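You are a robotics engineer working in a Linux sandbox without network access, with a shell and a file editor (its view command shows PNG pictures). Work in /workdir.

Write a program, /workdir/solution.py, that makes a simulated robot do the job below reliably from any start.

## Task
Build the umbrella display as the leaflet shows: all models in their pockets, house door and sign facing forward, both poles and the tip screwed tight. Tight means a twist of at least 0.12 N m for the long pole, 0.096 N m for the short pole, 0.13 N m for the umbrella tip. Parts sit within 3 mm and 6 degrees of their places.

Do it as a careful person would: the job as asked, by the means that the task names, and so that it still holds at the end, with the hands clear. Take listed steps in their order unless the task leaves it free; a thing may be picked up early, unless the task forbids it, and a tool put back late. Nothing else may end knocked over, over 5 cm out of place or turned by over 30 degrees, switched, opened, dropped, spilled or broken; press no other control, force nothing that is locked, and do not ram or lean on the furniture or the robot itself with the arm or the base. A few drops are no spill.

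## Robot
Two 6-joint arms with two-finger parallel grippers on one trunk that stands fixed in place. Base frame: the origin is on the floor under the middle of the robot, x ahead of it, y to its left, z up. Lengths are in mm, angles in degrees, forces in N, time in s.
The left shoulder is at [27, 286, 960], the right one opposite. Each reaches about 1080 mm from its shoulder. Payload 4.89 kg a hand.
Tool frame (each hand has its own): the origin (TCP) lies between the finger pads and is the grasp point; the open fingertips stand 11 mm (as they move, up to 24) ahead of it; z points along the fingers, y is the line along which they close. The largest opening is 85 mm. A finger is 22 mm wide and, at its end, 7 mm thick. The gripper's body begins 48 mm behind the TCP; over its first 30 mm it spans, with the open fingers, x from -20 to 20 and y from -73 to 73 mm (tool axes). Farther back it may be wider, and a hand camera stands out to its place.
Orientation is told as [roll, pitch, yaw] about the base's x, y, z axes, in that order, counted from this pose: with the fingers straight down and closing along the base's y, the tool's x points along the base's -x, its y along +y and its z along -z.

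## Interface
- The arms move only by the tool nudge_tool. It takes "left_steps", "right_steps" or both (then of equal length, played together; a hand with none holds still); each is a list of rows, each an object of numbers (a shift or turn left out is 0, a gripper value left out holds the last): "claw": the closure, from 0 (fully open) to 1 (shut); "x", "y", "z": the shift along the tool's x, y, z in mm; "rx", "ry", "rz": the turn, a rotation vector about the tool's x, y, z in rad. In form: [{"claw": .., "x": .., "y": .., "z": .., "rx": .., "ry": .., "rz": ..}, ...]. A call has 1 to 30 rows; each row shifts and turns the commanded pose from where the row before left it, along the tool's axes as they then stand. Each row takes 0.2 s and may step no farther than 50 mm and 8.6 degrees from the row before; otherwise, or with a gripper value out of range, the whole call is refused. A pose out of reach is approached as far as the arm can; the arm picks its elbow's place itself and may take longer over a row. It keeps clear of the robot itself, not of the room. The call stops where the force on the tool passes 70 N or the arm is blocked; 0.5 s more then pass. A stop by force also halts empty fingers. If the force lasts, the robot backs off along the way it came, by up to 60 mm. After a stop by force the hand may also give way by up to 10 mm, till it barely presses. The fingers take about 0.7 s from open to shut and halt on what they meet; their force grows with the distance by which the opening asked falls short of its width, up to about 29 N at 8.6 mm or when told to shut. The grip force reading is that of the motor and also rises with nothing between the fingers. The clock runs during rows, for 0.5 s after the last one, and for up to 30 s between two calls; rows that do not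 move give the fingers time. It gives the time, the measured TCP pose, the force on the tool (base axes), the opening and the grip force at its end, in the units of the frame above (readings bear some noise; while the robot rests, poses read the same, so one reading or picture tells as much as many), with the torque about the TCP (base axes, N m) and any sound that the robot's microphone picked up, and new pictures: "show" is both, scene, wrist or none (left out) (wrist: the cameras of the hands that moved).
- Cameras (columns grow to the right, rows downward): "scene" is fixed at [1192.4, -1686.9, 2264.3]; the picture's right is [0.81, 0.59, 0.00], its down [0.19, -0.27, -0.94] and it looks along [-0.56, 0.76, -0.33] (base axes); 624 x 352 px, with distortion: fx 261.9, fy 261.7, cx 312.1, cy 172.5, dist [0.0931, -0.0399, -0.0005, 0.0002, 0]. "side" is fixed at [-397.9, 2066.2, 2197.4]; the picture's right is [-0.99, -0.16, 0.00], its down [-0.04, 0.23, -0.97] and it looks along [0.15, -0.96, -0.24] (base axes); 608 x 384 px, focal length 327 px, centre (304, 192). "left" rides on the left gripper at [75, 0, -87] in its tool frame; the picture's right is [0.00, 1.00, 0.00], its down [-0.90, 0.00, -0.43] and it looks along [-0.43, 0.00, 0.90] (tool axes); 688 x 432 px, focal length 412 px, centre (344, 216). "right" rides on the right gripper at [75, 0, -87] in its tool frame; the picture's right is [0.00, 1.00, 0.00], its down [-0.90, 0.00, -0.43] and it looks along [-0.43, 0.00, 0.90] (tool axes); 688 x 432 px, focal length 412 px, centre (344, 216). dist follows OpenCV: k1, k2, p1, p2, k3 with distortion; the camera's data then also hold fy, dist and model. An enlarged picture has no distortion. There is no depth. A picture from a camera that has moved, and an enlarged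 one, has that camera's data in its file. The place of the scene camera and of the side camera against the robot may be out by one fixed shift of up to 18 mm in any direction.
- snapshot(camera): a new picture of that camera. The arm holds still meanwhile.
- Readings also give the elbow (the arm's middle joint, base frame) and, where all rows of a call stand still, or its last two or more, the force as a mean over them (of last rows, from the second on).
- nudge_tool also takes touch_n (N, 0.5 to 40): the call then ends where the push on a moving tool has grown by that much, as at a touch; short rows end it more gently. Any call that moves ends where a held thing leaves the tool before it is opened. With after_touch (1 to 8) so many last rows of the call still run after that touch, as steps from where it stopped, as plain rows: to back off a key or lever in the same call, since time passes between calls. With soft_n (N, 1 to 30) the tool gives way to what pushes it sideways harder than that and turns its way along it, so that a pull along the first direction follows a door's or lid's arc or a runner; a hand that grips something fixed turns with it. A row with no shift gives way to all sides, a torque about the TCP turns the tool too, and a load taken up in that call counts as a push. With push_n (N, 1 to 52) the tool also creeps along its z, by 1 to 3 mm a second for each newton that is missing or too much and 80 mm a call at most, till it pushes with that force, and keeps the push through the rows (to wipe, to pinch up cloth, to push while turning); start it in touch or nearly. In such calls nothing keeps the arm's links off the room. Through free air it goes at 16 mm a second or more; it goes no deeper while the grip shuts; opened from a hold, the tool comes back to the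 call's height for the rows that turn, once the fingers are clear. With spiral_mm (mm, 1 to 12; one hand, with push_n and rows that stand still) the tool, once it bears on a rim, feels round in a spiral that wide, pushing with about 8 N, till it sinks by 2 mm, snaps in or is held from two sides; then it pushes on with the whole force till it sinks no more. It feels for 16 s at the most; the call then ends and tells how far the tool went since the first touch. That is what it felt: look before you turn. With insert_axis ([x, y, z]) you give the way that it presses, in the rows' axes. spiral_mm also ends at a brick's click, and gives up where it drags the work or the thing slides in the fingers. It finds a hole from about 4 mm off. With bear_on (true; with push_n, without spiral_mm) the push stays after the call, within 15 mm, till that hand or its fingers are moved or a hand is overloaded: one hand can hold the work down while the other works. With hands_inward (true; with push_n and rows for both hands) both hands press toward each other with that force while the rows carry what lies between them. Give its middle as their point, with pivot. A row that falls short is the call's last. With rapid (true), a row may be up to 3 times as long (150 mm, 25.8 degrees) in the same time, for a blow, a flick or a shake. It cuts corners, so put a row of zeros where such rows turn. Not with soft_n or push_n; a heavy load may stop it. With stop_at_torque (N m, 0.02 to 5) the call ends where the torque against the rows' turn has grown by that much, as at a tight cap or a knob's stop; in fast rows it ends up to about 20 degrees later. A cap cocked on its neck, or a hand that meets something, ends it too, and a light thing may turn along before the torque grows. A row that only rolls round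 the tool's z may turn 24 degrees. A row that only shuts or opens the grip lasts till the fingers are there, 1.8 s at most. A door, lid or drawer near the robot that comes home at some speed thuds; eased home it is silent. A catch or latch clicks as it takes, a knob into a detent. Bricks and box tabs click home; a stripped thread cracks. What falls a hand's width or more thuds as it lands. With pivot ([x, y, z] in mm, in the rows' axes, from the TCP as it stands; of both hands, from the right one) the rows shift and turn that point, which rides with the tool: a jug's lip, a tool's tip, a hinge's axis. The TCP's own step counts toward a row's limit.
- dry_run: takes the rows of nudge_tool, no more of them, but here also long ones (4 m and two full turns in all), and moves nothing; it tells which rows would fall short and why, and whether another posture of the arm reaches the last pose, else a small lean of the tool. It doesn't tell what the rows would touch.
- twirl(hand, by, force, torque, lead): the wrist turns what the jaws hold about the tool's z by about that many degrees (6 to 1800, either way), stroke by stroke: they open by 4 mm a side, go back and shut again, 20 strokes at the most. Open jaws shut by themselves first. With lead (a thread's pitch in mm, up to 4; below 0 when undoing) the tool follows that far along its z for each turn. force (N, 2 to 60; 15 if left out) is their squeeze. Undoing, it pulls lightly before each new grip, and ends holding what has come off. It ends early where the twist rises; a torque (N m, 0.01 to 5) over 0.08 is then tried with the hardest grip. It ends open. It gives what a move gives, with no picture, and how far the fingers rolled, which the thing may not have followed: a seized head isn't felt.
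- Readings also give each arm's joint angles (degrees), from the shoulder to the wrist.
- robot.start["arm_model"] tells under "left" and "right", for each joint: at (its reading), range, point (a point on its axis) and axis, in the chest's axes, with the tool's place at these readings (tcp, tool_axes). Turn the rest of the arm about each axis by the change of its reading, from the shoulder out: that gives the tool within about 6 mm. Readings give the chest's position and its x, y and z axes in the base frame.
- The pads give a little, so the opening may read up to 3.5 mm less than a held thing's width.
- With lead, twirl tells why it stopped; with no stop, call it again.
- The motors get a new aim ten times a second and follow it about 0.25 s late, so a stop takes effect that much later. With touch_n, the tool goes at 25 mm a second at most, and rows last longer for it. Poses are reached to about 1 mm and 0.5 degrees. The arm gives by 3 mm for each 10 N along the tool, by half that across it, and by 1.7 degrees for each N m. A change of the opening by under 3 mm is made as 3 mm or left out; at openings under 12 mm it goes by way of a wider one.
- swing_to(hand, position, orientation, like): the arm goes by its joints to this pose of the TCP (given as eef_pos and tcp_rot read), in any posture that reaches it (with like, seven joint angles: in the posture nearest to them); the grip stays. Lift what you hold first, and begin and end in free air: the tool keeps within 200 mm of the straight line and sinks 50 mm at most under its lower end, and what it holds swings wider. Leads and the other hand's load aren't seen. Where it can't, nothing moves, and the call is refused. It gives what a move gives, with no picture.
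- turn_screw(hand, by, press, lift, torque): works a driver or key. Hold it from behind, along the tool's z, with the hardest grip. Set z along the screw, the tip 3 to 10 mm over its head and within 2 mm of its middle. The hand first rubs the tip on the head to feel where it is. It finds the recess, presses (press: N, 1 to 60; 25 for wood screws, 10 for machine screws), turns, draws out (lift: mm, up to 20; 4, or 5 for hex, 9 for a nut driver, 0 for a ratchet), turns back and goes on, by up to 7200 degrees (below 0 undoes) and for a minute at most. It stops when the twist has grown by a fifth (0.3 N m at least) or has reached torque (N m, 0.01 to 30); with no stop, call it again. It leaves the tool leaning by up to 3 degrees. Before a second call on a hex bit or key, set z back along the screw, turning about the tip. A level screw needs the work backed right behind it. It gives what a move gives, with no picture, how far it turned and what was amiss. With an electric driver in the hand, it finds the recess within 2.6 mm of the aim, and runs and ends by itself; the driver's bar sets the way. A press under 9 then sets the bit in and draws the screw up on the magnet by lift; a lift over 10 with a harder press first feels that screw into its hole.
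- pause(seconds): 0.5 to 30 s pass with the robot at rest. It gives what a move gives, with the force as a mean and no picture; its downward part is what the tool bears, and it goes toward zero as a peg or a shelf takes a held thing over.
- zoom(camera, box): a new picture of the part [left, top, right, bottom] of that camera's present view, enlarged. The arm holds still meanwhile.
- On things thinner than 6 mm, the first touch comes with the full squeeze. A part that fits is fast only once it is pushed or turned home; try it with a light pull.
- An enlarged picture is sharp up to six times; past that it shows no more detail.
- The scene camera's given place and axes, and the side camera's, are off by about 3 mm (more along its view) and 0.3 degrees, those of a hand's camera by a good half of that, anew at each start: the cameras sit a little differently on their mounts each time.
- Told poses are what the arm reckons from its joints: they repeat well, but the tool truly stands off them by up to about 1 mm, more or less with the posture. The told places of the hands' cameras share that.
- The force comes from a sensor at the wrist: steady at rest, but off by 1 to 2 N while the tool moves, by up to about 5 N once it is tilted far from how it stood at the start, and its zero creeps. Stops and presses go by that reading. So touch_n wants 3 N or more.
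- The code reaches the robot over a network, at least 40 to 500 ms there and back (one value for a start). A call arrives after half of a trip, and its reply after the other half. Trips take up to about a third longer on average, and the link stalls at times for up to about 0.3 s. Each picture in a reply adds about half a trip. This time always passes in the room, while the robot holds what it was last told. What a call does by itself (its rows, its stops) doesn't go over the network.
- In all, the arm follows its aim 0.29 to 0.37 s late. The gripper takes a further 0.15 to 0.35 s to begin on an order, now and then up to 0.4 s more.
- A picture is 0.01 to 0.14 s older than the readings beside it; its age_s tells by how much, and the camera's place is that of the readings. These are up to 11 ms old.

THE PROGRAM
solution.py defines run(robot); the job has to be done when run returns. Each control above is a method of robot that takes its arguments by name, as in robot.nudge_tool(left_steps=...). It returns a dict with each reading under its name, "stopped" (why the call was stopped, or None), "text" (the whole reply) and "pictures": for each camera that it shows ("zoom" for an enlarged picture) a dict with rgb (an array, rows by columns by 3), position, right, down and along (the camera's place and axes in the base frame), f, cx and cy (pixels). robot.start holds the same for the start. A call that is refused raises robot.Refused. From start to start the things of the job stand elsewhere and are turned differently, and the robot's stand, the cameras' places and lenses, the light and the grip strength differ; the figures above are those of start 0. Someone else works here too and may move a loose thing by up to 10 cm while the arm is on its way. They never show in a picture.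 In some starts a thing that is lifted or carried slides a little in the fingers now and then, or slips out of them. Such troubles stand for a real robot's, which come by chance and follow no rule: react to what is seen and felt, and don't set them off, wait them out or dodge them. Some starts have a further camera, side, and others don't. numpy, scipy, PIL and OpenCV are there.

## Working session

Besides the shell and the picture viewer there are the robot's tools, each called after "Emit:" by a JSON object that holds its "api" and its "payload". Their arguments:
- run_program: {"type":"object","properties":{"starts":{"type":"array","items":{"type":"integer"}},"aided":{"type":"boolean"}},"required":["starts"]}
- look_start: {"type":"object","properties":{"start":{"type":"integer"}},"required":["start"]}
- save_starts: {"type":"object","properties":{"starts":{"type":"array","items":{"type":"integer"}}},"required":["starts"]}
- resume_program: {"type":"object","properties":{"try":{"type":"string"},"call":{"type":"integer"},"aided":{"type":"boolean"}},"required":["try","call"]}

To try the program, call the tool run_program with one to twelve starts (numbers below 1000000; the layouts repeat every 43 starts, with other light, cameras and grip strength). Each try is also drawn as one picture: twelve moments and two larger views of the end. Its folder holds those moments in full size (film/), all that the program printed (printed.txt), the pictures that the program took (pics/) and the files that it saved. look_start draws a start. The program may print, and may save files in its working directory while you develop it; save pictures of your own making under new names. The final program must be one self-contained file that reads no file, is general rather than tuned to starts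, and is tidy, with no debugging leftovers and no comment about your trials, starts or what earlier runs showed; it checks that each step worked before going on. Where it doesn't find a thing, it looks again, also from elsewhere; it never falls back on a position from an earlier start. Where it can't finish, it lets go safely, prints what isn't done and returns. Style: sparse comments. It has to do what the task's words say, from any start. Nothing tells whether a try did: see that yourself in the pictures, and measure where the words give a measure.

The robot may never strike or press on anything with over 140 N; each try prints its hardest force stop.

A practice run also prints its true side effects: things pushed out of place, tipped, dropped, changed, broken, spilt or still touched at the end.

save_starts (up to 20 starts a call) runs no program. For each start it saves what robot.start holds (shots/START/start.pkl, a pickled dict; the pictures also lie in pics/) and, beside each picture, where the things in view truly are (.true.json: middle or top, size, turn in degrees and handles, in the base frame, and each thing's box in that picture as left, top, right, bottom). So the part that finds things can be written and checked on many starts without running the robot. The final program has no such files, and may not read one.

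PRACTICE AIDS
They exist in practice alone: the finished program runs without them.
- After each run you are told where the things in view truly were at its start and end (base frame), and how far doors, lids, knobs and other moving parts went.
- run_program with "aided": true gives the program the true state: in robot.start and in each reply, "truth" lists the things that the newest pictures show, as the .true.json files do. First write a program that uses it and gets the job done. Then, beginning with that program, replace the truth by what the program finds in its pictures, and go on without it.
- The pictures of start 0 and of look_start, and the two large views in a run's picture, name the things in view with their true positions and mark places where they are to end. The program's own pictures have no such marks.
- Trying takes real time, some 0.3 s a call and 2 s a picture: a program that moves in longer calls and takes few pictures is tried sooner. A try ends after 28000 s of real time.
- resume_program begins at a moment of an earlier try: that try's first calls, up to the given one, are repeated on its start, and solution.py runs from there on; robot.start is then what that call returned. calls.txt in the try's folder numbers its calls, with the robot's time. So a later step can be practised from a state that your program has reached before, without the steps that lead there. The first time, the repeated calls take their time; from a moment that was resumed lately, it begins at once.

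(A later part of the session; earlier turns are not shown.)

```bash
cd /workdir && cat src/c_vision.py src/c_world.py
```

```text
# ---------------------------------------------------------------- pictures

TABLE_TINT = np.array([1.08, 1.0, 0.87])
SIDE = 2  # pixels from an edge to where the paints on its two sides are read


def band(values, span, soft):
    return np.clip(np.minimum(values - span[0], span[1] - values) / soft + 0.5, 0, 1)


class View:
    def __init__(self, picture, arm):
        axes = Rotation.from_matrix(np.column_stack([picture[k] for k in ('right', 'down', 'along')])).as_matrix()
        self.told = pose(picture['position'], axes)
        self.f, self.middle = picture['f'], np.array([picture['cx'], picture['cy']]) - 0.5
        self.rgb, self.arm, self.tool = picture['rgb'], arm, arm.at
        self.size = np.array(self.rgb.shape[1::-1])
        self.fingers = (fingers(round(min(arm.width, 85))), arm.at)

    @property
    def lens(self):
        return self.told @ self.arm.lens_fix

    @cached_property
    def colour(self):
        return cv2.GaussianBlur((self.rgb * (TABLE_TINT / self.arm.table_colour)).astype(np.float32), (0, 0), 0.7)

    @cached_property
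    def paints(self):
        """For each paint, how well each pixel fits it, from 0 to 1."""
        hue, saturation, value = cv2.split(cv2.cvtColor(self.colour, cv2.COLOR_RGB2HSV))
        hue[hue > 320] -= 360
        return np.array([band(hue, h, 4) * band(saturation, s, 0.08) * band(value, v, 0.15)
                         for h, s, v in PAINTS.values()], np.float16)

    @cached_property
    def contrast(self):
        slope = np.dstack([cv2.Sobel(self.colour, -1, *d) for d in ((0, 1), (1, 0))])
        slope = norm(slope) / 4
        return cv2.dilate(slope / (slope + 0.12), np.ones((3, 3)))

    def project(self, points):
        p = apply(inv(self.lens), points)
        return p[..., :2] / np.maximum(p[..., 2:], 1) * self.f + self.middle

    def rays(self, pixels):
        d = np.column_stack([(pixels - self.middle) / self.f, np.ones(len(pixels))]) @ self.lens[:3, :3].T
        return d / norm(d)[:, None]

    def cast(self, pixels, scene):
        return cast(self.lens[:3, 3], self.rays(pixels), [*scene, self.fingers])

    def on_level(self, pixel, z):
        eye, ray = self.lens[:3, 3], self.rays(np.array([pixel]))[0]
        return eye + ray * (z - eye[2]) / min(ray[2], -1e-6)

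    def scale(self, point):
        """Pixels to the millimetre."""
        return self.f / max(apply(inv(self.lens), point)[2], 1)

    def inside(self, pixels, margin=0):
        return np.all((pixels >= margin) & (pixels <= self.size - 1 - margin), axis=-1)

    def index(self, pixels):
        p = np.clip(np.rint(pixels), 0, self.size - 1).astype(int)
        return p[..., 1], p[..., 0]


def outline(view, own, others):
    """Points on the visible edges of own, their normals in the picture and the paints on both sides."""
    eye, ends = view.lens[:3, 3], []
    for model, T in own:
        a, _, n1, n2 = model.edges.transpose(1, 0, 2)
        look = apply(inv(T), eye) - a
        front1, front2 = (look * n1).sum(1) > 0, (look * n2).sum(1) > 0
        ends.append(apply(T, model.edges[(front1 != front2) | (front1 & ((n1 * n2).sum(1) < 0.75)), :2]))
    ends = np.vstack(ends)
    along = np.diff(view.project(ends), axis=1)[:, 0]
    length = np.clip(norm(along), 1e-6, 700)
    total = np.cumsum(length)
    at = np.arange(1, total[-1], np.clip(total[-1] / 700, 2, 12))
    i = np.searchsorted(total, at)
    points = ends[i, 1] + (ends[i, 0] - ends[i, 1]) * ((total[i] - at) / length[i])[:, None]
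    normals = along[i, ::-1] * (1, -1) / np.maximum(norm(along[i]), 1e-6)[:, None]
    pixels = view.project(points)
    seen = np.flatnonzero(view.inside(pixels, 4))
    seen = seen[view.cast(pixels[seen], own + others)[0] > norm(points[seen] - eye) - 0.25]
    points, normals, pixels = points[seen], normals[seen], pixels[seen]
    sides = [view.cast(pixels + s * normals, own + others) for s in (-SIDE, SIDE)]
    free = np.all([owner != len(own + others) for _, _, owner in sides], axis=0)
    return points[free], normals[free], np.array([paint[free] for _, paint, _ in sides])


def trace(view, own, others, reach):
    """Outline points, their normals, where the picture has that edge along each normal, and how clearly."""
    points, normals, paints = outline(view, own, others)
    reach = max(reach * view.scale(apply(own[0][1], own[0][0].centre)), 1.5)
    distinct = paints[0] != paints[1]
    if not len(points):
        return points, normals, np.zeros(0), np.zeros(0), distinct
    pixels, k = view.project(points), 2 * SIDE
    steps = np.arange(-round(2 * reach) - k, round(2 * reach) + k + 1) / 2
    grid = (pixels[:, None] + steps[:, None] * normals[:, None]).astype(np.float32)
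    colours = cv2.remap(view.colour, grid, None, cv2.INTER_LINEAR, borderMode=cv2.BORDER_REPLICATE)
    slope = np.pad(norm(colours[:, 4:] - colours[:, :-4]), ((0, 0), (2, 2)))
    before, here, after = slope[:, k - 1:-k - 1], slope[:, k:-k], slope[:, k + 1:1 - k]
    rows, columns = view.index(grid)
    match = np.ones_like(here)
    for paint, near, far in ((paints[0], np.s_[:, :-2 * k], np.s_[:, 2 * k:]), (paints[1], np.s_[:, 2 * k:], np.s_[:, :-2 * k])):
        like = view.paints[paint[:, None], rows, columns].astype(np.float32)
        match *= np.where(paint[:, None] >= 0, 0.15 + 0.85 * like[near], 1)
        match *= np.where(((paint >= 0) & distinct)[:, None], 1 - 0.6 * like[far], 1)
    clear = here ** 2 / (here ** 2 + 0.08 ** 2) * match * (here > before) * (here >= after)
    i, j = np.arange(len(points)), (clear * (1 - 0.5 * (steps[k:-k] / (reach + 0.5)) ** 2)).argmax(1)
    bend = np.minimum(before[i, j] - 2 * here[i, j] + after[i, j], -1e-6)
    offset = steps[k:-k][j] + np.clip((before[i, j] - after[i, j]) / bend / 4, -0.3, 0.3)
    weight = clear[i, j] * np.where(distinct, 1, 0.5 * (reach < 4))
    return points, normals, (pixels * normals).sum(1) + offset, weight, distinct


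def align(views, own, others, frame, spread, reaches=(4, 2, 1, 0.6), arm=None):
    """The rigid move that lays own on its edges in the views; spread is its likely size along and about
    the axes of frame (mm, degrees). With arm, the mounting of that arm's camera is solved for as well."""
    stiffness = 1 / np.r_[spread[:3], np.radians(spread[3:]), [2.5] * 3, [0.006] * 3] ** 2
    state = np.r_[np.zeros(6), untwist(arm.lens_fix) if arm else np.zeros(6)]
    move = np.eye(4)
    for reach in reaches:
        traces = [trace(view, [(model, move @ T) for model, T in own], others, reach) for view in views]
        traces = [(view, apply(inv(move), t[0]), *t[1:4]) for view, t in zip(views, traces) if len(t[0]) > 8]
        for _ in range(4):
            H, g = np.diag(stiffness), -stiffness * state
            for view, points, normals, target, weight in traces:
                world = apply(move, points)
                p = apply(inv(view.lens), world)
                size = p[:, 2] / view.f
                error = (target - (view.project(world) * normals).sum(1)) * size
                across = np.column_stack([normals, -(normals * p[:, :2]).sum(1) / p[:, 2]])
                local = across @ view.lens[:3, :3].T @ frame[:3, :3]
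                J = np.hstack([local, np.cross(apply(inv(frame), world) - state[:3], local), -across, -np.cross(p, across)])
                J[:, 6:] *= view.arm is arm
                w = weight / (1 + (error / np.maximum(reach / 3, 0.5 * size)) ** 2) ** 2 / (0.2 ** 2 + (0.4 * size) ** 2)
                w = w * min(1, 60 / len(w))
                H, g = H + J.T @ (w[:, None] * J), g + J.T @ (w * error)
            state = state + np.linalg.solve(H, g)
            move = frame @ twist(state[:6]) @ inv(frame)
            if arm:
                arm.lens_fix = twist(state[6:])
    return move


def window(view, model, T, cells):
    """A square grid of pixels round the model."""
    centre = apply(T, model.centre)
    step = 2.3 * model.radius * view.scale(centre) / cells
    grid = np.dstack(np.meshgrid(*[np.arange(cells) - (cells - 1) / 2] * 2)).reshape(-1, 2)
    return view.project(centre) + grid * step, step


def agreement(views, model, T, others):
    """How well the views bear out the model at T, from 0 to 1, and how many views' worth of it they show."""
    colour, found, sought, shown = np.zeros((2, len(PAINTS))), 0.0, 1e-6, 0.0
    for view in views:
        pixels, _ = window(view, model, T, 56)
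        whole = (cast(view.lens[:3, 3], view.rays(pixels), [(model, T)])[2] == 0).sum()
        pixels = pixels[view.inside(pixels)]
        _, paint, owner = view.cast(pixels, [(model, T)] + others)
        pixels, paint = pixels[owner == 0], paint[owner == 0]
        if len(pixels) < 0.15 * whole + 1:
            continue
        shown += len(pixels) / whole
        colour += [np.bincount(paint, w, len(PAINTS)) for w in (view.paints[(paint, *view.index(pixels))], None)]
        points, normals, target, weight, distinct = trace(view, [(model, T)], others, 1.2)
        near = abs(target - (view.project(points) * normals).sum(1)) < 0.7 + 0.5 * view.scale(apply(T, model.centre))
        found += (near & (weight > 0.12) & distinct).sum()
        sought += distinct.sum()
    share = np.sqrt(colour[1])
    return (colour[0] / np.maximum(share, 1)).sum() / max(share.sum(), 1) * found / sought, shown


# ---------------------------------------------------------------- finding things

GOOD = 0.45  # agreement at which a thing counts as seen
RESTING, LEANING = (6, 6, 0.8, 0.5, 0.5, 12), (6, 6, 4, 12, 12, 12)


def blobs(thing, view, others):
    """Middles of the patches in the thing's main paint that nothing known accounts for."""
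    grid = np.dstack(np.meshgrid(np.arange(1.5, view.size[0], 4), np.arange(1.5, view.size[1], 4)))
    _, paint, owner = view.cast(grid.reshape(-1, 2), others)
    taken = ((paint == thing.key) | (paint == PAINT_NAMES.index('white')) | (owner == len(others))).reshape(grid.shape[:2])
    mask = view.paints[thing.key] > 0.5
    if PAINT_NAMES[thing.key] == 'white':
        grey = np.clip(view.colour[..., 2] * 110, 0, 255).astype(np.uint8)
        mask &= grey > 1.12 * cv2.medianBlur(grey, 71)
    mask &= cv2.resize(cv2.dilate(taken.astype(np.uint8), np.ones((2, 2))), view.size, interpolation=cv2.INTER_NEAREST) == 0
    _, _, stats, middles = cv2.connectedComponentsWithStats(cv2.morphologyEx(mask.astype(np.uint8), cv2.MORPH_OPEN, np.ones((3, 3))))
    found = []
    for area, middle in zip(stats[1:, 4], middles[1:]):
        spot = view.on_level(middle, TABLE + 15)
        share = area / (thing.model.radius * view.scale(spot)) ** 2
        if 0.07 < share < 12 and 150 < spot[0] < 1200 and abs(spot[1]) < 800:
            found.append((-min(share, 1), tuple(middle)))
    return [np.array(middle) for _, middle in sorted(found)[:8]]


def support(point, scene):
    """The level of the table, the pole board or the base at this point."""
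    for model, T in scene:
        slab = model.solids[0].corners
        if len(slab) == 8 and slab[:, 2].max() <= BASE_TOP and slab[:, 0].max() > 70:
            if np.all(abs(apply(inv(T), point)[:2]) < slab[:, :2].max(0)):
                return TABLE + round(slab[:, 2].max())
    return TABLE


def guesses(thing, view, middle, others, rests, cells=30, slack=5):
    """Scored poses of the thing round a patch, by sliding its silhouettes over the picture."""
    levels = {TABLE} | {support(view.on_level(middle, TABLE + z), others) for z in (15, 30, 45)}
    step = 2.4 * norm(thing.model.corners - thing.anchor).max() * view.scale(view.on_level(middle, TABLE + 25)) / cells
    n = cells + 2 * slack
    grid = middle + (np.dstack(np.meshgrid(np.arange(n), np.arange(n))) - (n - 1) / 2) * step
    known = view.inside(grid) & (view.cast(grid.reshape(-1, 2), [])[2] < 0).reshape(n, n)
    paints = sorted({s.paint for s in thing.model.solids})
    layers = np.where(known, [view.paints[p][view.index(grid)] for p in paints] + [view.contrast[view.index(grid)]], 0.25)
    patches = sliding_window_view(layers.astype(np.float32), (cells, cells), (1, 2)).transpose(1, 2, 0, 3, 4)
    patches = patches.reshape((2 * slack + 1) ** 2, -1)
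    rays = view.rays(grid[slack:-slack, slack:-slack].reshape(-1, 2))
    scored = []
    for level, rest in product(levels, rests):
        for yaw in thing.headings(rest, 15):
            T = turn('z', yaw) @ rest
            anchor = apply(T, thing.anchor)
            T = pose(view.on_level(middle, level + anchor[2]) - anchor) @ T
            paint = cast(view.lens[:3, 3], rays, [(thing.model, T)])[1].reshape(cells, cells)
            own = np.array([paint == p for p in paints], np.float32)
            roots = np.sqrt(own.sum((1, 2)))
            body = (paint >= 0).astype(np.uint8)
            rim = cv2.dilate(body, np.ones((3, 3))) - body
            weights = own / (np.maximum(roots, 1) * max(roots.sum(), 1))[:, None, None]
            weights[paints.index(thing.key)] -= 0.6 * rim / max(rim.sum(), 1) * (PAINT_NAMES[thing.key] != 'white')
            edge = body - cv2.erode(body, np.ones((3, 3))) + rim
            score = patches @ np.concatenate([weights.ravel(), 0.5 * edge.ravel() / max(edge.sum(), 1)]).astype(np.float32)
            offset = np.array(divmod(score.argmax(), 2 * slack + 1))[::-1] - slack
            T = pose(view.on_level(middle + offset * step, level + anchor[2]) - apply(T, thing.anchor)) @ T
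            scored.append((score.max() - 0.15 * (support(apply(T, thing.model.centre), others) != level), T))
    return scored


def facing(thing, T, views, others):
    """Square millimetres of picture that speak for T rather than T turned half round, less those against."""
    vote = 0
    for view in views:
        pixels, step = window(view, thing.model, T, 90)
        pixels = pixels[view.inside(pixels)]
        (_, a, first), (_, b, second) = (view.cast(pixels, [(thing.model, U)] + others) for U in (T, T @ turn('z', 180)))
        differ = (first == 0) & (second == 0) & (a != b)
        cells = view.index(pixels[differ])
        like = view.paints[(a[differ], *cells)].astype(float) - view.paints[(b[differ], *cells)]
        vote += like.sum() * (step / view.scale(T[:3, 3])) ** 2
    return vote


def levelled(thing, T):
    """T with a slight lean from a resting pose taken out."""
    up = T[:3, :3] @ max((R[2, :3] for R in thing.rests), key=lambda v: v @ T[2, :3])
    if not thing.period and abs(T[2, 2]) < 0.5:
        up = UP - T[:3, 2] * T[2, 2]
    if up[2] < math.cos(math.radians(3)):
        return T
    centre = pose(apply(T, thing.model.centre))
    return centre @ twist(np.r_[0, 0, 0, np.cross(up, UP)]) @ inv(centre) @ T


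def refine(thing, T, views, others, spread=RESTING):
    """The pose near T that fits best, and its agreement."""
    centre = apply(T, thing.model.centre)
    views = [v for v in views if v.inside(v.project(centre), -thing.model.radius * v.scale(centre) / 2)]
    if not views:
        return 0, T
    start = levelled(thing, T)
    T = align(views, [(thing.model, start)], others, pose(centre), spread, (6, 3, 1.5, 0.8, 0.6)) @ start
    if not thing.period:
        T = T @ turn('z', -heading(inv(start) @ T))
    if thing.two_faced and facing(thing, T, views, others) < -5:
        T = T @ turn('z', 180)
    score, shown = agreement(views, thing.model, T, others)
    return score * min(1, shown / 0.5), T


def search(thing, views, others, hints=(), fallen=False):
    """The best agreement and pose of the thing anywhere in the views."""
    rests = thing.rests if fallen else thing.rests[:1]
    scored = [g for view in views for middle in blobs(thing, view, others) for g in guesses(thing, view, middle, others, rests)]
    tries = []
    for _, T in sorted(scored, key=lambda g: -g[0]):
        if len(tries) < (10 if fallen else 6) and all(gap(T, U) > 12 or angle(T, U) > 25 for U in tries):
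            tries.append(T)
    return max((refine(thing, T, views, others) for T in [*hints, *tries]), key=lambda r: r[0], default=(0, None))


def table_points(views, points, scene):
    """For each view: where it shows these points of the table top, and whether nothing known hides them."""
    for view in views:
        pixels = view.project(points)
        free = view.inside(pixels, 2)
        free[free] = view.cast(pixels[free], scene)[2] < 0
        yield view, pixels, free


def find_leaflet(views, base, scene):
    """The leaflet's front edge is the long straight line on the table behind the base."""
    xs, ys = np.arange(-400, 401, 8), np.arange(70, 330)
    points = apply(base, np.dstack([*np.meshgrid(xs, ys), np.zeros((len(ys), len(xs)))]))
    total, count = np.zeros((2, len(ys) - 2, len(xs)), np.float32)
    for view, pixels, free in table_points(views, points, scene):
        grey = np.log(cv2.remap(view.colour.mean(2), pixels.astype(np.float32), None, cv2.INTER_LINEAR) + 0.05)
        free = cv2.erode(free.astype(np.uint8), np.ones((9, 3)))[1:-1]
        total += np.clip(grey[2:] - grey[:-2], -0.1, 0.1) * free
        count += free
    slope, lines = total / (count + 0.5), []
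    for yaw in np.arange(-20, 20.1, 0.5):
        shear = np.array([[1, 0, 0], [8 * math.tan(math.radians(yaw)), 1, -400 * math.tan(math.radians(yaw))]])
        sheared = cv2.warpAffine(slope, shear, slope.shape[::-1], flags=cv2.INTER_LINEAR | cv2.WARP_INVERSE_MAP)
        strength = abs(cv2.blur(sheared, (53, 1)))[55:200, 30:-30]
        lines.append((strength.max(), yaw, strength))
    top, yaw, strength = max(lines, key=lambda line: line[0])
    row = np.flatnonzero(strength.max(1) > 0.6 * top)[0]
    x = xs[30 + strength.max(0).argmax()]
    return base @ shift(x, ys[56 + row] + x * math.tan(math.radians(yaw))) @ turn('z', yaw)


# ---------------------------------------------------------------- free room

MAP_ORIGIN, MAP_SIZE = np.array([100, -850]), np.array([1200, 1800])
MARGINS = (1, 2, 4, 7, 12, 25, 60)
CLUTTER_HEIGHT = 75


def find_clutter(views, scene):
    """Cells of the map where every view shows something coloured that is not part of the kit."""
    grid = np.dstack(np.meshgrid(*[np.arange(2.5, n, 5) for n in MAP_SIZE], indexing='ij')) + MAP_ORIGIN
    votes = np.zeros((2, *grid.shape[:2]))
    coloured = [PAINT_NAMES.index(p) for p in ('wood', 'red', 'orange', 'blue', 'black')]
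    for view, pixels, free in table_points(views, np.dstack([grid, np.full(grid.shape[:2], TABLE)]), scene):
        free = cv2.erode(free.astype(np.uint8), np.ones((3, 3)))
        votes += [free * (view.paints[coloured].max(0)[view.index(pixels)] > 0.4), free]
    mask = cv2.morphologyEx((votes[0] > 0.6 * votes[1]).astype(np.uint8), cv2.MORPH_OPEN, np.ones((4, 4)))
    return cv2.resize(mask, MAP_SIZE[::-1], interpolation=cv2.INTER_NEAREST) > 0


class Room:
    """Heights of everything on the table, widened by each of the margins."""

    def __init__(self, scene, clutter):
        height = np.where(clutter, TABLE + CLUTTER_HEIGHT, TABLE).astype(np.float32)
        for model, T in scene:
            corners = apply(T, model.corners)[:, :2] - MAP_ORIGIN
            low, high = (np.clip(c, 0, MAP_SIZE - 1).astype(int) for c in (corners.min(0), corners.max(0) + 2))
            cells = np.mgrid[low[0]:high[0], low[1]:high[1]].reshape(2, -1)
            eye = np.r_[T[:2, 3], 1e5]
            rays = np.column_stack([cells.T + MAP_ORIGIN, np.full(cells.shape[1], T[2, 3])]) - eye
            rays /= norm(rays)[:, None]
            top = eye[2] + rays[:, 2] * cast(eye, rays, [(model, T)])[0]
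            height[tuple(cells)] = np.maximum(height[tuple(cells)], top)
        self.heights = {}
        for before, margin in zip((0, *MARGINS), MARGINS):
            shape = cv2.MORPH_ELLIPSE if margin < 20 else cv2.MORPH_RECT
            height = cv2.dilate(height, cv2.getStructuringElement(shape, (2 * (margin - before) + 1,) * 2))
            self.heights[margin] = height

    def above(self, points, margin, headroom):
        cells = np.clip(points[:, :2] - MAP_ORIGIN + 0.5, 0, MAP_SIZE - 1).astype(int)
        return bool((points[:, 2] > self.heights[margin][cells[:, 0], cells[:, 1]] + headroom).all())

    def clearance(self, points, headroom=1.4):
        """The widest margin, up to 12, that the points keep on a vertical way in and out; 0 if none."""
        return max(takewhile(lambda margin: self.above(points, margin, headroom), MARGINS[:5]), default=0)
```

```bash
cd /workdir && cat src/d_arm.py src/e_plan.py
```

```text
# ---------------------------------------------------------------- arms

UPPER_ARM, FOREARM, SIDE_STEP, WRIST_LINK, HAND_LENGTH = 425.0, 392.2, 133.5, 100.0, 242.0


class Arm:
    def __init__(self, robot, hand):
        self.robot, self.hand = robot, hand
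        self.side = 1 if hand == 'left' else -1
        self.root = np.add(robot.start['chest position'], robot.start['arm_model'][hand]['point'][0])
        self.read(robot.start)
        self.aim = self.at.copy()
        self.lens_fix = np.eye(4)
        self.table_colour, self.calibrated = None, False
        self.load, self.hold, self.grip_width = None, None, 0

    def read(self, reply):
        self.reply = reply
        rot = Rotation.from_euler('xyz', reply[self.hand + '_tcp_rot'], degrees=True).as_matrix()
        self.at = pose(reply[self.hand + '_eef_pos'], rot) @ DOWN
        self.width = reply[self.hand + '_grip_width']
        self.force = np.array(reply[self.hand + '_wrist_force'], float)
        return reply

    def joints(self, T, roll_limit=2.9):
        """Azimuth, shoulder, elbow, wrist pitch, wrist lean and roll for a tool pose; None out of reach."""
        z = T[:3, 2]
        w = T[:3, 3] - HAND_LENGTH * z - self.root
        radius = math.hypot(w[0], w[1])
        if radius < 230:
            return None
        azimuth = math.atan2(w[1], w[0]) + self.side * math.asin(SIDE_STEP / radius)
        out = np.array([math.cos(azimuth), math.sin(azimuth), 0])
        lean = math.asin(np.clip(z[1] * out[0] - z[0] * out[1], -1, 1))
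        pitch = math.atan2(-z @ out, -z[2])
        link = out * math.cos(pitch) - UP * math.sin(pitch)
        w = w - WRIST_LINK * link
        far, high = w @ out, w[2]
        c = (far ** 2 + high ** 2 - UPPER_ARM ** 2 - FOREARM ** 2) / (2 * UPPER_ARM * FOREARM)
        if not -0.8 < c < 0.95 or abs(lean) > 1.1 or not -1.75 < pitch < 1.1:
            return None
        elbow = math.acos(c)
        shoulder = math.atan2(far, high) - math.atan2(FOREARM * math.sin(elbow), UPPER_ARM + FOREARM * c)
        roll = math.atan2(-T[:3, 1] @ link, -T[:3, 0] @ link)
        return np.array([azimuth, shoulder, elbow, pitch, lean, roll]) if abs(roll) < roll_limit else None

    def chain(self, q):
        """Frames at the elbow, the two wrist joints and the TCP."""
        azimuth, shoulder, elbow, pitch, lean, roll = np.degrees(q)
        A = pose(self.root) @ turn('z', azimuth) @ turn('y', shoulder) @ shift(z=UPPER_ARM) @ turn('y', elbow)
        B = A @ shift(0, -self.side * SIDE_STEP, FOREARM) @ turn('y', pitch - shoulder - elbow)
        C = B @ shift(WRIST_LINK) @ turn('x', lean) @ turn('z', roll) @ DOWN
        return A, B, C, C @ shift(z=HAND_LENGTH)

    def links(self, q):
        """Points along the middle of the forearm and the wrist."""
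        A, B, C, _ = self.chain(q)
        return np.vstack([apply(A, [(0, 0, FOREARM * k) for k in (0.5, 0.75, 1)]), B[:3, 3], apply(C, [(0, 0, 0), (0, 0, 45)])])

    def arc(self, A, B, step):
        """Poses on the way from A to B by the joints, which never winds the wrist past its stop."""
        qa, qb = self.joints(A, 4), self.joints(B, 4)
        if qa is None or qb is None:
            return None
        probe = [self.chain(qa + (qb - qa) * i / 6)[3] for i in range(7)]
        n = max(1, *(math.ceil(6.3 * max(gap(a, b) / step, angle(a, b) / 7.5)) for a, b in zip(probe, probe[1:])))
        return [self.chain(qa + (qb - qa) * i / n)[3] for i in range(1, n)] + [B]

    def nudge(self, rows, **options):
        return self.read(self.robot.nudge_tool(**{self.hand + '_steps': rows}, **options))

    def follow(self, way, rest=1, **options):
        """Runs through the poses; returns why it was stopped, or None."""
        poses = []
        for T in way:
            poses += between(poses[-1] if poses else self.aim, T, 48, 8.4)
        poses += [poses[-1]] * rest
        for i in range(0, len(poses), 30):
            rows = []
            for T in poses[i:i + 30]:
                rows.append(dict(zip(('x', 'y', 'z', 'rx', 'ry', 'rz'), map(float, untwist(inv(self.aim) @ T)))))
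                self.aim = T
            stopped = self.nudge(rows, **options)['stopped']
            if stopped or gap(self.at, self.aim) > 4 or angle(self.at, self.aim) > 2.5:
                self.aim = self.at.copy()
                return stopped or 'fell short'
        return None

    def line(self, T, step=25, **options):
        return self.follow(between(self.aim, T, step), **options)

    def toward(self, T, step=25, **options):
        """Moves by what still parts the measured pose from T."""
        return self.line(T @ inv(self.at) @ self.aim, step, **options)

    def settle(self, T):
        for _ in range(4):
            if gap(self.at, T) < 0.22 and angle(self.at, T) < 0.17:
                return
            stopped = self.toward(T, 5)
            if stopped:
                raise Trouble(stopped)

    def press(self, force, spiral):
        """Pushes straight down, feeling round for the way in."""
        self.nudge([{}] * 3, push_n=force, spiral_mm=spiral, insert_axis=[float(v) for v in -self.at[2, :3]])
        self.aim = self.at.copy()

    def grip(self, width):
        self.nudge([{'claw': float(np.clip(1 - width / 85, 0, 1))}])


# ---------------------------------------------------------------- planning

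Plan = namedtuple('Plan', 'cost arm grip lying pick opening goal')
CROWDING = {12: 0, 7: 0.2, 4: 0.8, 2: 2.5, 1: 5}  # cost of working with that much clearance
HOVER = 45


def takes(part, T):
    """Cost, grip, the part's pose and the tool's pose for each way to take the part at T."""
    T = levelled(part, T)
    for grip in part.grips:
        if grip.axis is not None:
            spins = [0, 180]
        elif abs(T[2, 2]) > 0.85:
            spins = range(0, 360, 15)
        else:
            spins = [math.degrees(math.atan2(T[2, 1], T[2, 0])) + a for a in (0, 180)]
        for spin in spins:
            if grip.axis is None:
                lying, across = T, (T @ turn('z', spin))[:3, Y]
                if not part.period:
                    lying = T @ turn('z', spin)
            else:
                lying, across = T, T[:3, grip.axis] * (-1 if spin else 1)
            if abs(across[2]) > 0.4:
                continue
            down = across * across[2] - UP
            square = max((s * T[:3, k] for k in range(3) for s in (1, -1)), key=lambda v: v @ down)
            down = square if square @ down > 0.9 and abs(square @ across) < 0.01 else down / norm(down)
            frame = pose(apply(T, grip.point), np.column_stack([np.cross(across, down), across, down]))
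            for tilt, (rank, depth) in product(range(-60, 61, 15), enumerate(grip.depths)):
                for side in (0, 5, -5) if tilt or abs(T[2, 2]) < 0.85 else (0,):
                    pick = frame @ turn('y', tilt) @ shift(side, 0, depth - fingertip(grip.width))
                    yield grip.cost + (lean_of(pick) / 30) ** 2 + rank + abs(side) / 8, grip, lying, pick


def fits(part, hold, width):
    """Whether the shut fingers touch the part only with their pads."""
    points = apply(inv(hold), hand_points(round(width) + 3))
    points = points[norm(points - part.model.centre) < part.model.radius + 2]
    return all(((points @ s.normals.T + s.offsets).max(1) > 1).all() for s in part.model.solids)


def elbow_room(arm, room, T, width, opening):
    """The clearance of the hand at T, opened that far and free to shut; 0 if it can't get there from above."""
    q = arm.joints(T)
    if q is None or arm.joints(shift(z=HOVER) @ T) is None or not room.above(arm.links(q), 60, 62):
        return 0
    return room.clearance(apply(T @ shift(z=fingertip(width) - fingertip(opening)), hand_points(round(opening))))


def placing(arm, room, part, hold, width, goals, roll=0):
    """The cheapest of the goal poses for a part held like this, with its cost."""
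    options, best = [], (math.inf, None)
    for goal in goals:
        T = goal @ inv(hold)
        q = arm.joints(T) if -T[2, 2] > 0.2 else None
        if q is not None and arm.joints(shift(z=part.entry + 30) @ T) is not None:
            options.append(((lean_of(T) / 30) ** 2 + abs(q[5]) / 8 + abs(q[5] - roll) / 8 + q[4] ** 2 + max(q[3], 0), T, goal))
    for cost, T, goal in sorted(options, key=lambda o: o[0]):
        if cost >= best[0]:
            break
        cost += CROWDING.get(elbow_room(arm, room, T, width, min(width + 6, 85)), math.inf)
        if cost < best[0]:
            best = cost, goal
    return best


def plan_move(arms, room, part, T, goals):
    """The cheapest way for one hand to take the part at T and set it down at one of the goals."""
    best, fitting, placings = None, {}, {}
    for cost, grip, lying, pick in sorted(takes(part, T), key=lambda t: t[0]):
        if best and cost >= best.cost:
            break
        hold = inv(pick) @ lying
        key = (hold.round(2) + 0.0).tobytes()
        for arm in arms:
            q = arm.joints(pick)
            if q is not None and key not in fitting:
                fitting[key] = fits(part, hold, grip.width)
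            if q is None or not fitting[key]:
                continue
            if (arm, key) not in placings:
                placings[arm, key] = placing(arm, room, part, hold, grip.width, goals)
            total = cost + placings[arm, key][0] + abs(q[5]) / 8 + q[4] ** 2 + max(q[3], 0) + 1.5 * (arm.side < 0)
            for play in (7, 4, 2):
                if total + CROWDING[play] >= (best.cost if best else math.inf):
                    break
                opening = min(grip.width + 2 * play + 1, 85)
                clear = min(elbow_room(arm, room, pick, grip.width, opening), play + 5 * (play == 7))
                if clear and (not best or total + CROWDING[clear] < best.cost):
                    best = Plan(total + CROWDING[clear], arm, grip, lying, pick, opening, placings[arm, key][1])
    return best


def route(arm, room, goal):
    """Poses that take the hand and its load to the goal, as low as is safely clear; None if there are none."""
    points = hand_points(round(min(arm.width, 85)))[::3]
    if arm.load:
        points = np.vstack([points, apply(arm.hold, arm.load.skin)])

    def raised(T, level):
        T = shift(z=max(level - T[2, 3], 0)) @ T
        inward = (arm.root - T[:3, 3]) * (1, 1, 0)
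        return next((U for U in (pose(inward / norm(inward) * d) @ T for d in range(0, 150, 10)) if arm.joints(U, 4) is not None), T)

    def clear(T):
        q = arm.joints(T, 4)
        return q is not None and room.above(apply(T, points), 25, 18) and room.above(arm.links(q), 60, 75)

    for level in np.arange(min(arm.aim[2, 3], goal[2, 3]), 1250, 20):
        A, B = raised(arm.aim, level), raised(goal, level)
        arc = arm.arc(A, B, 32 if arm.load else 46)
        if arc and clear(A) and all(map(clear, arc)):
            up, down = between(arm.aim, A, 25), between(B, goal, 20)
            return up * (gap(arm.aim, A) > 0.1) + arc + down * (gap(B, goal) > 0.1)
    return None


def vantages(arm, room, centre, stand_off, leans=(0, 20, 40)):
    """Lean and pose for each way in which the arm can look at the point."""
    outward = math.degrees(math.atan2(*(centre - arm.root)[1::-1]))
    for lean, yaw in product(leans, range(-150, 151, 15)):
        T = pose(centre) @ turn('z', outward) @ turn('y', -lean) @ turn('z', yaw) @ DOWN @ shift(22, 0, -stand_off)
        q = arm.joints(T)
        if q is not None and room.above(apply(T, hand_points(85)[::3]), 25, 20) and room.above(arm.links(q), 60, 80):
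            yield lean, T
```

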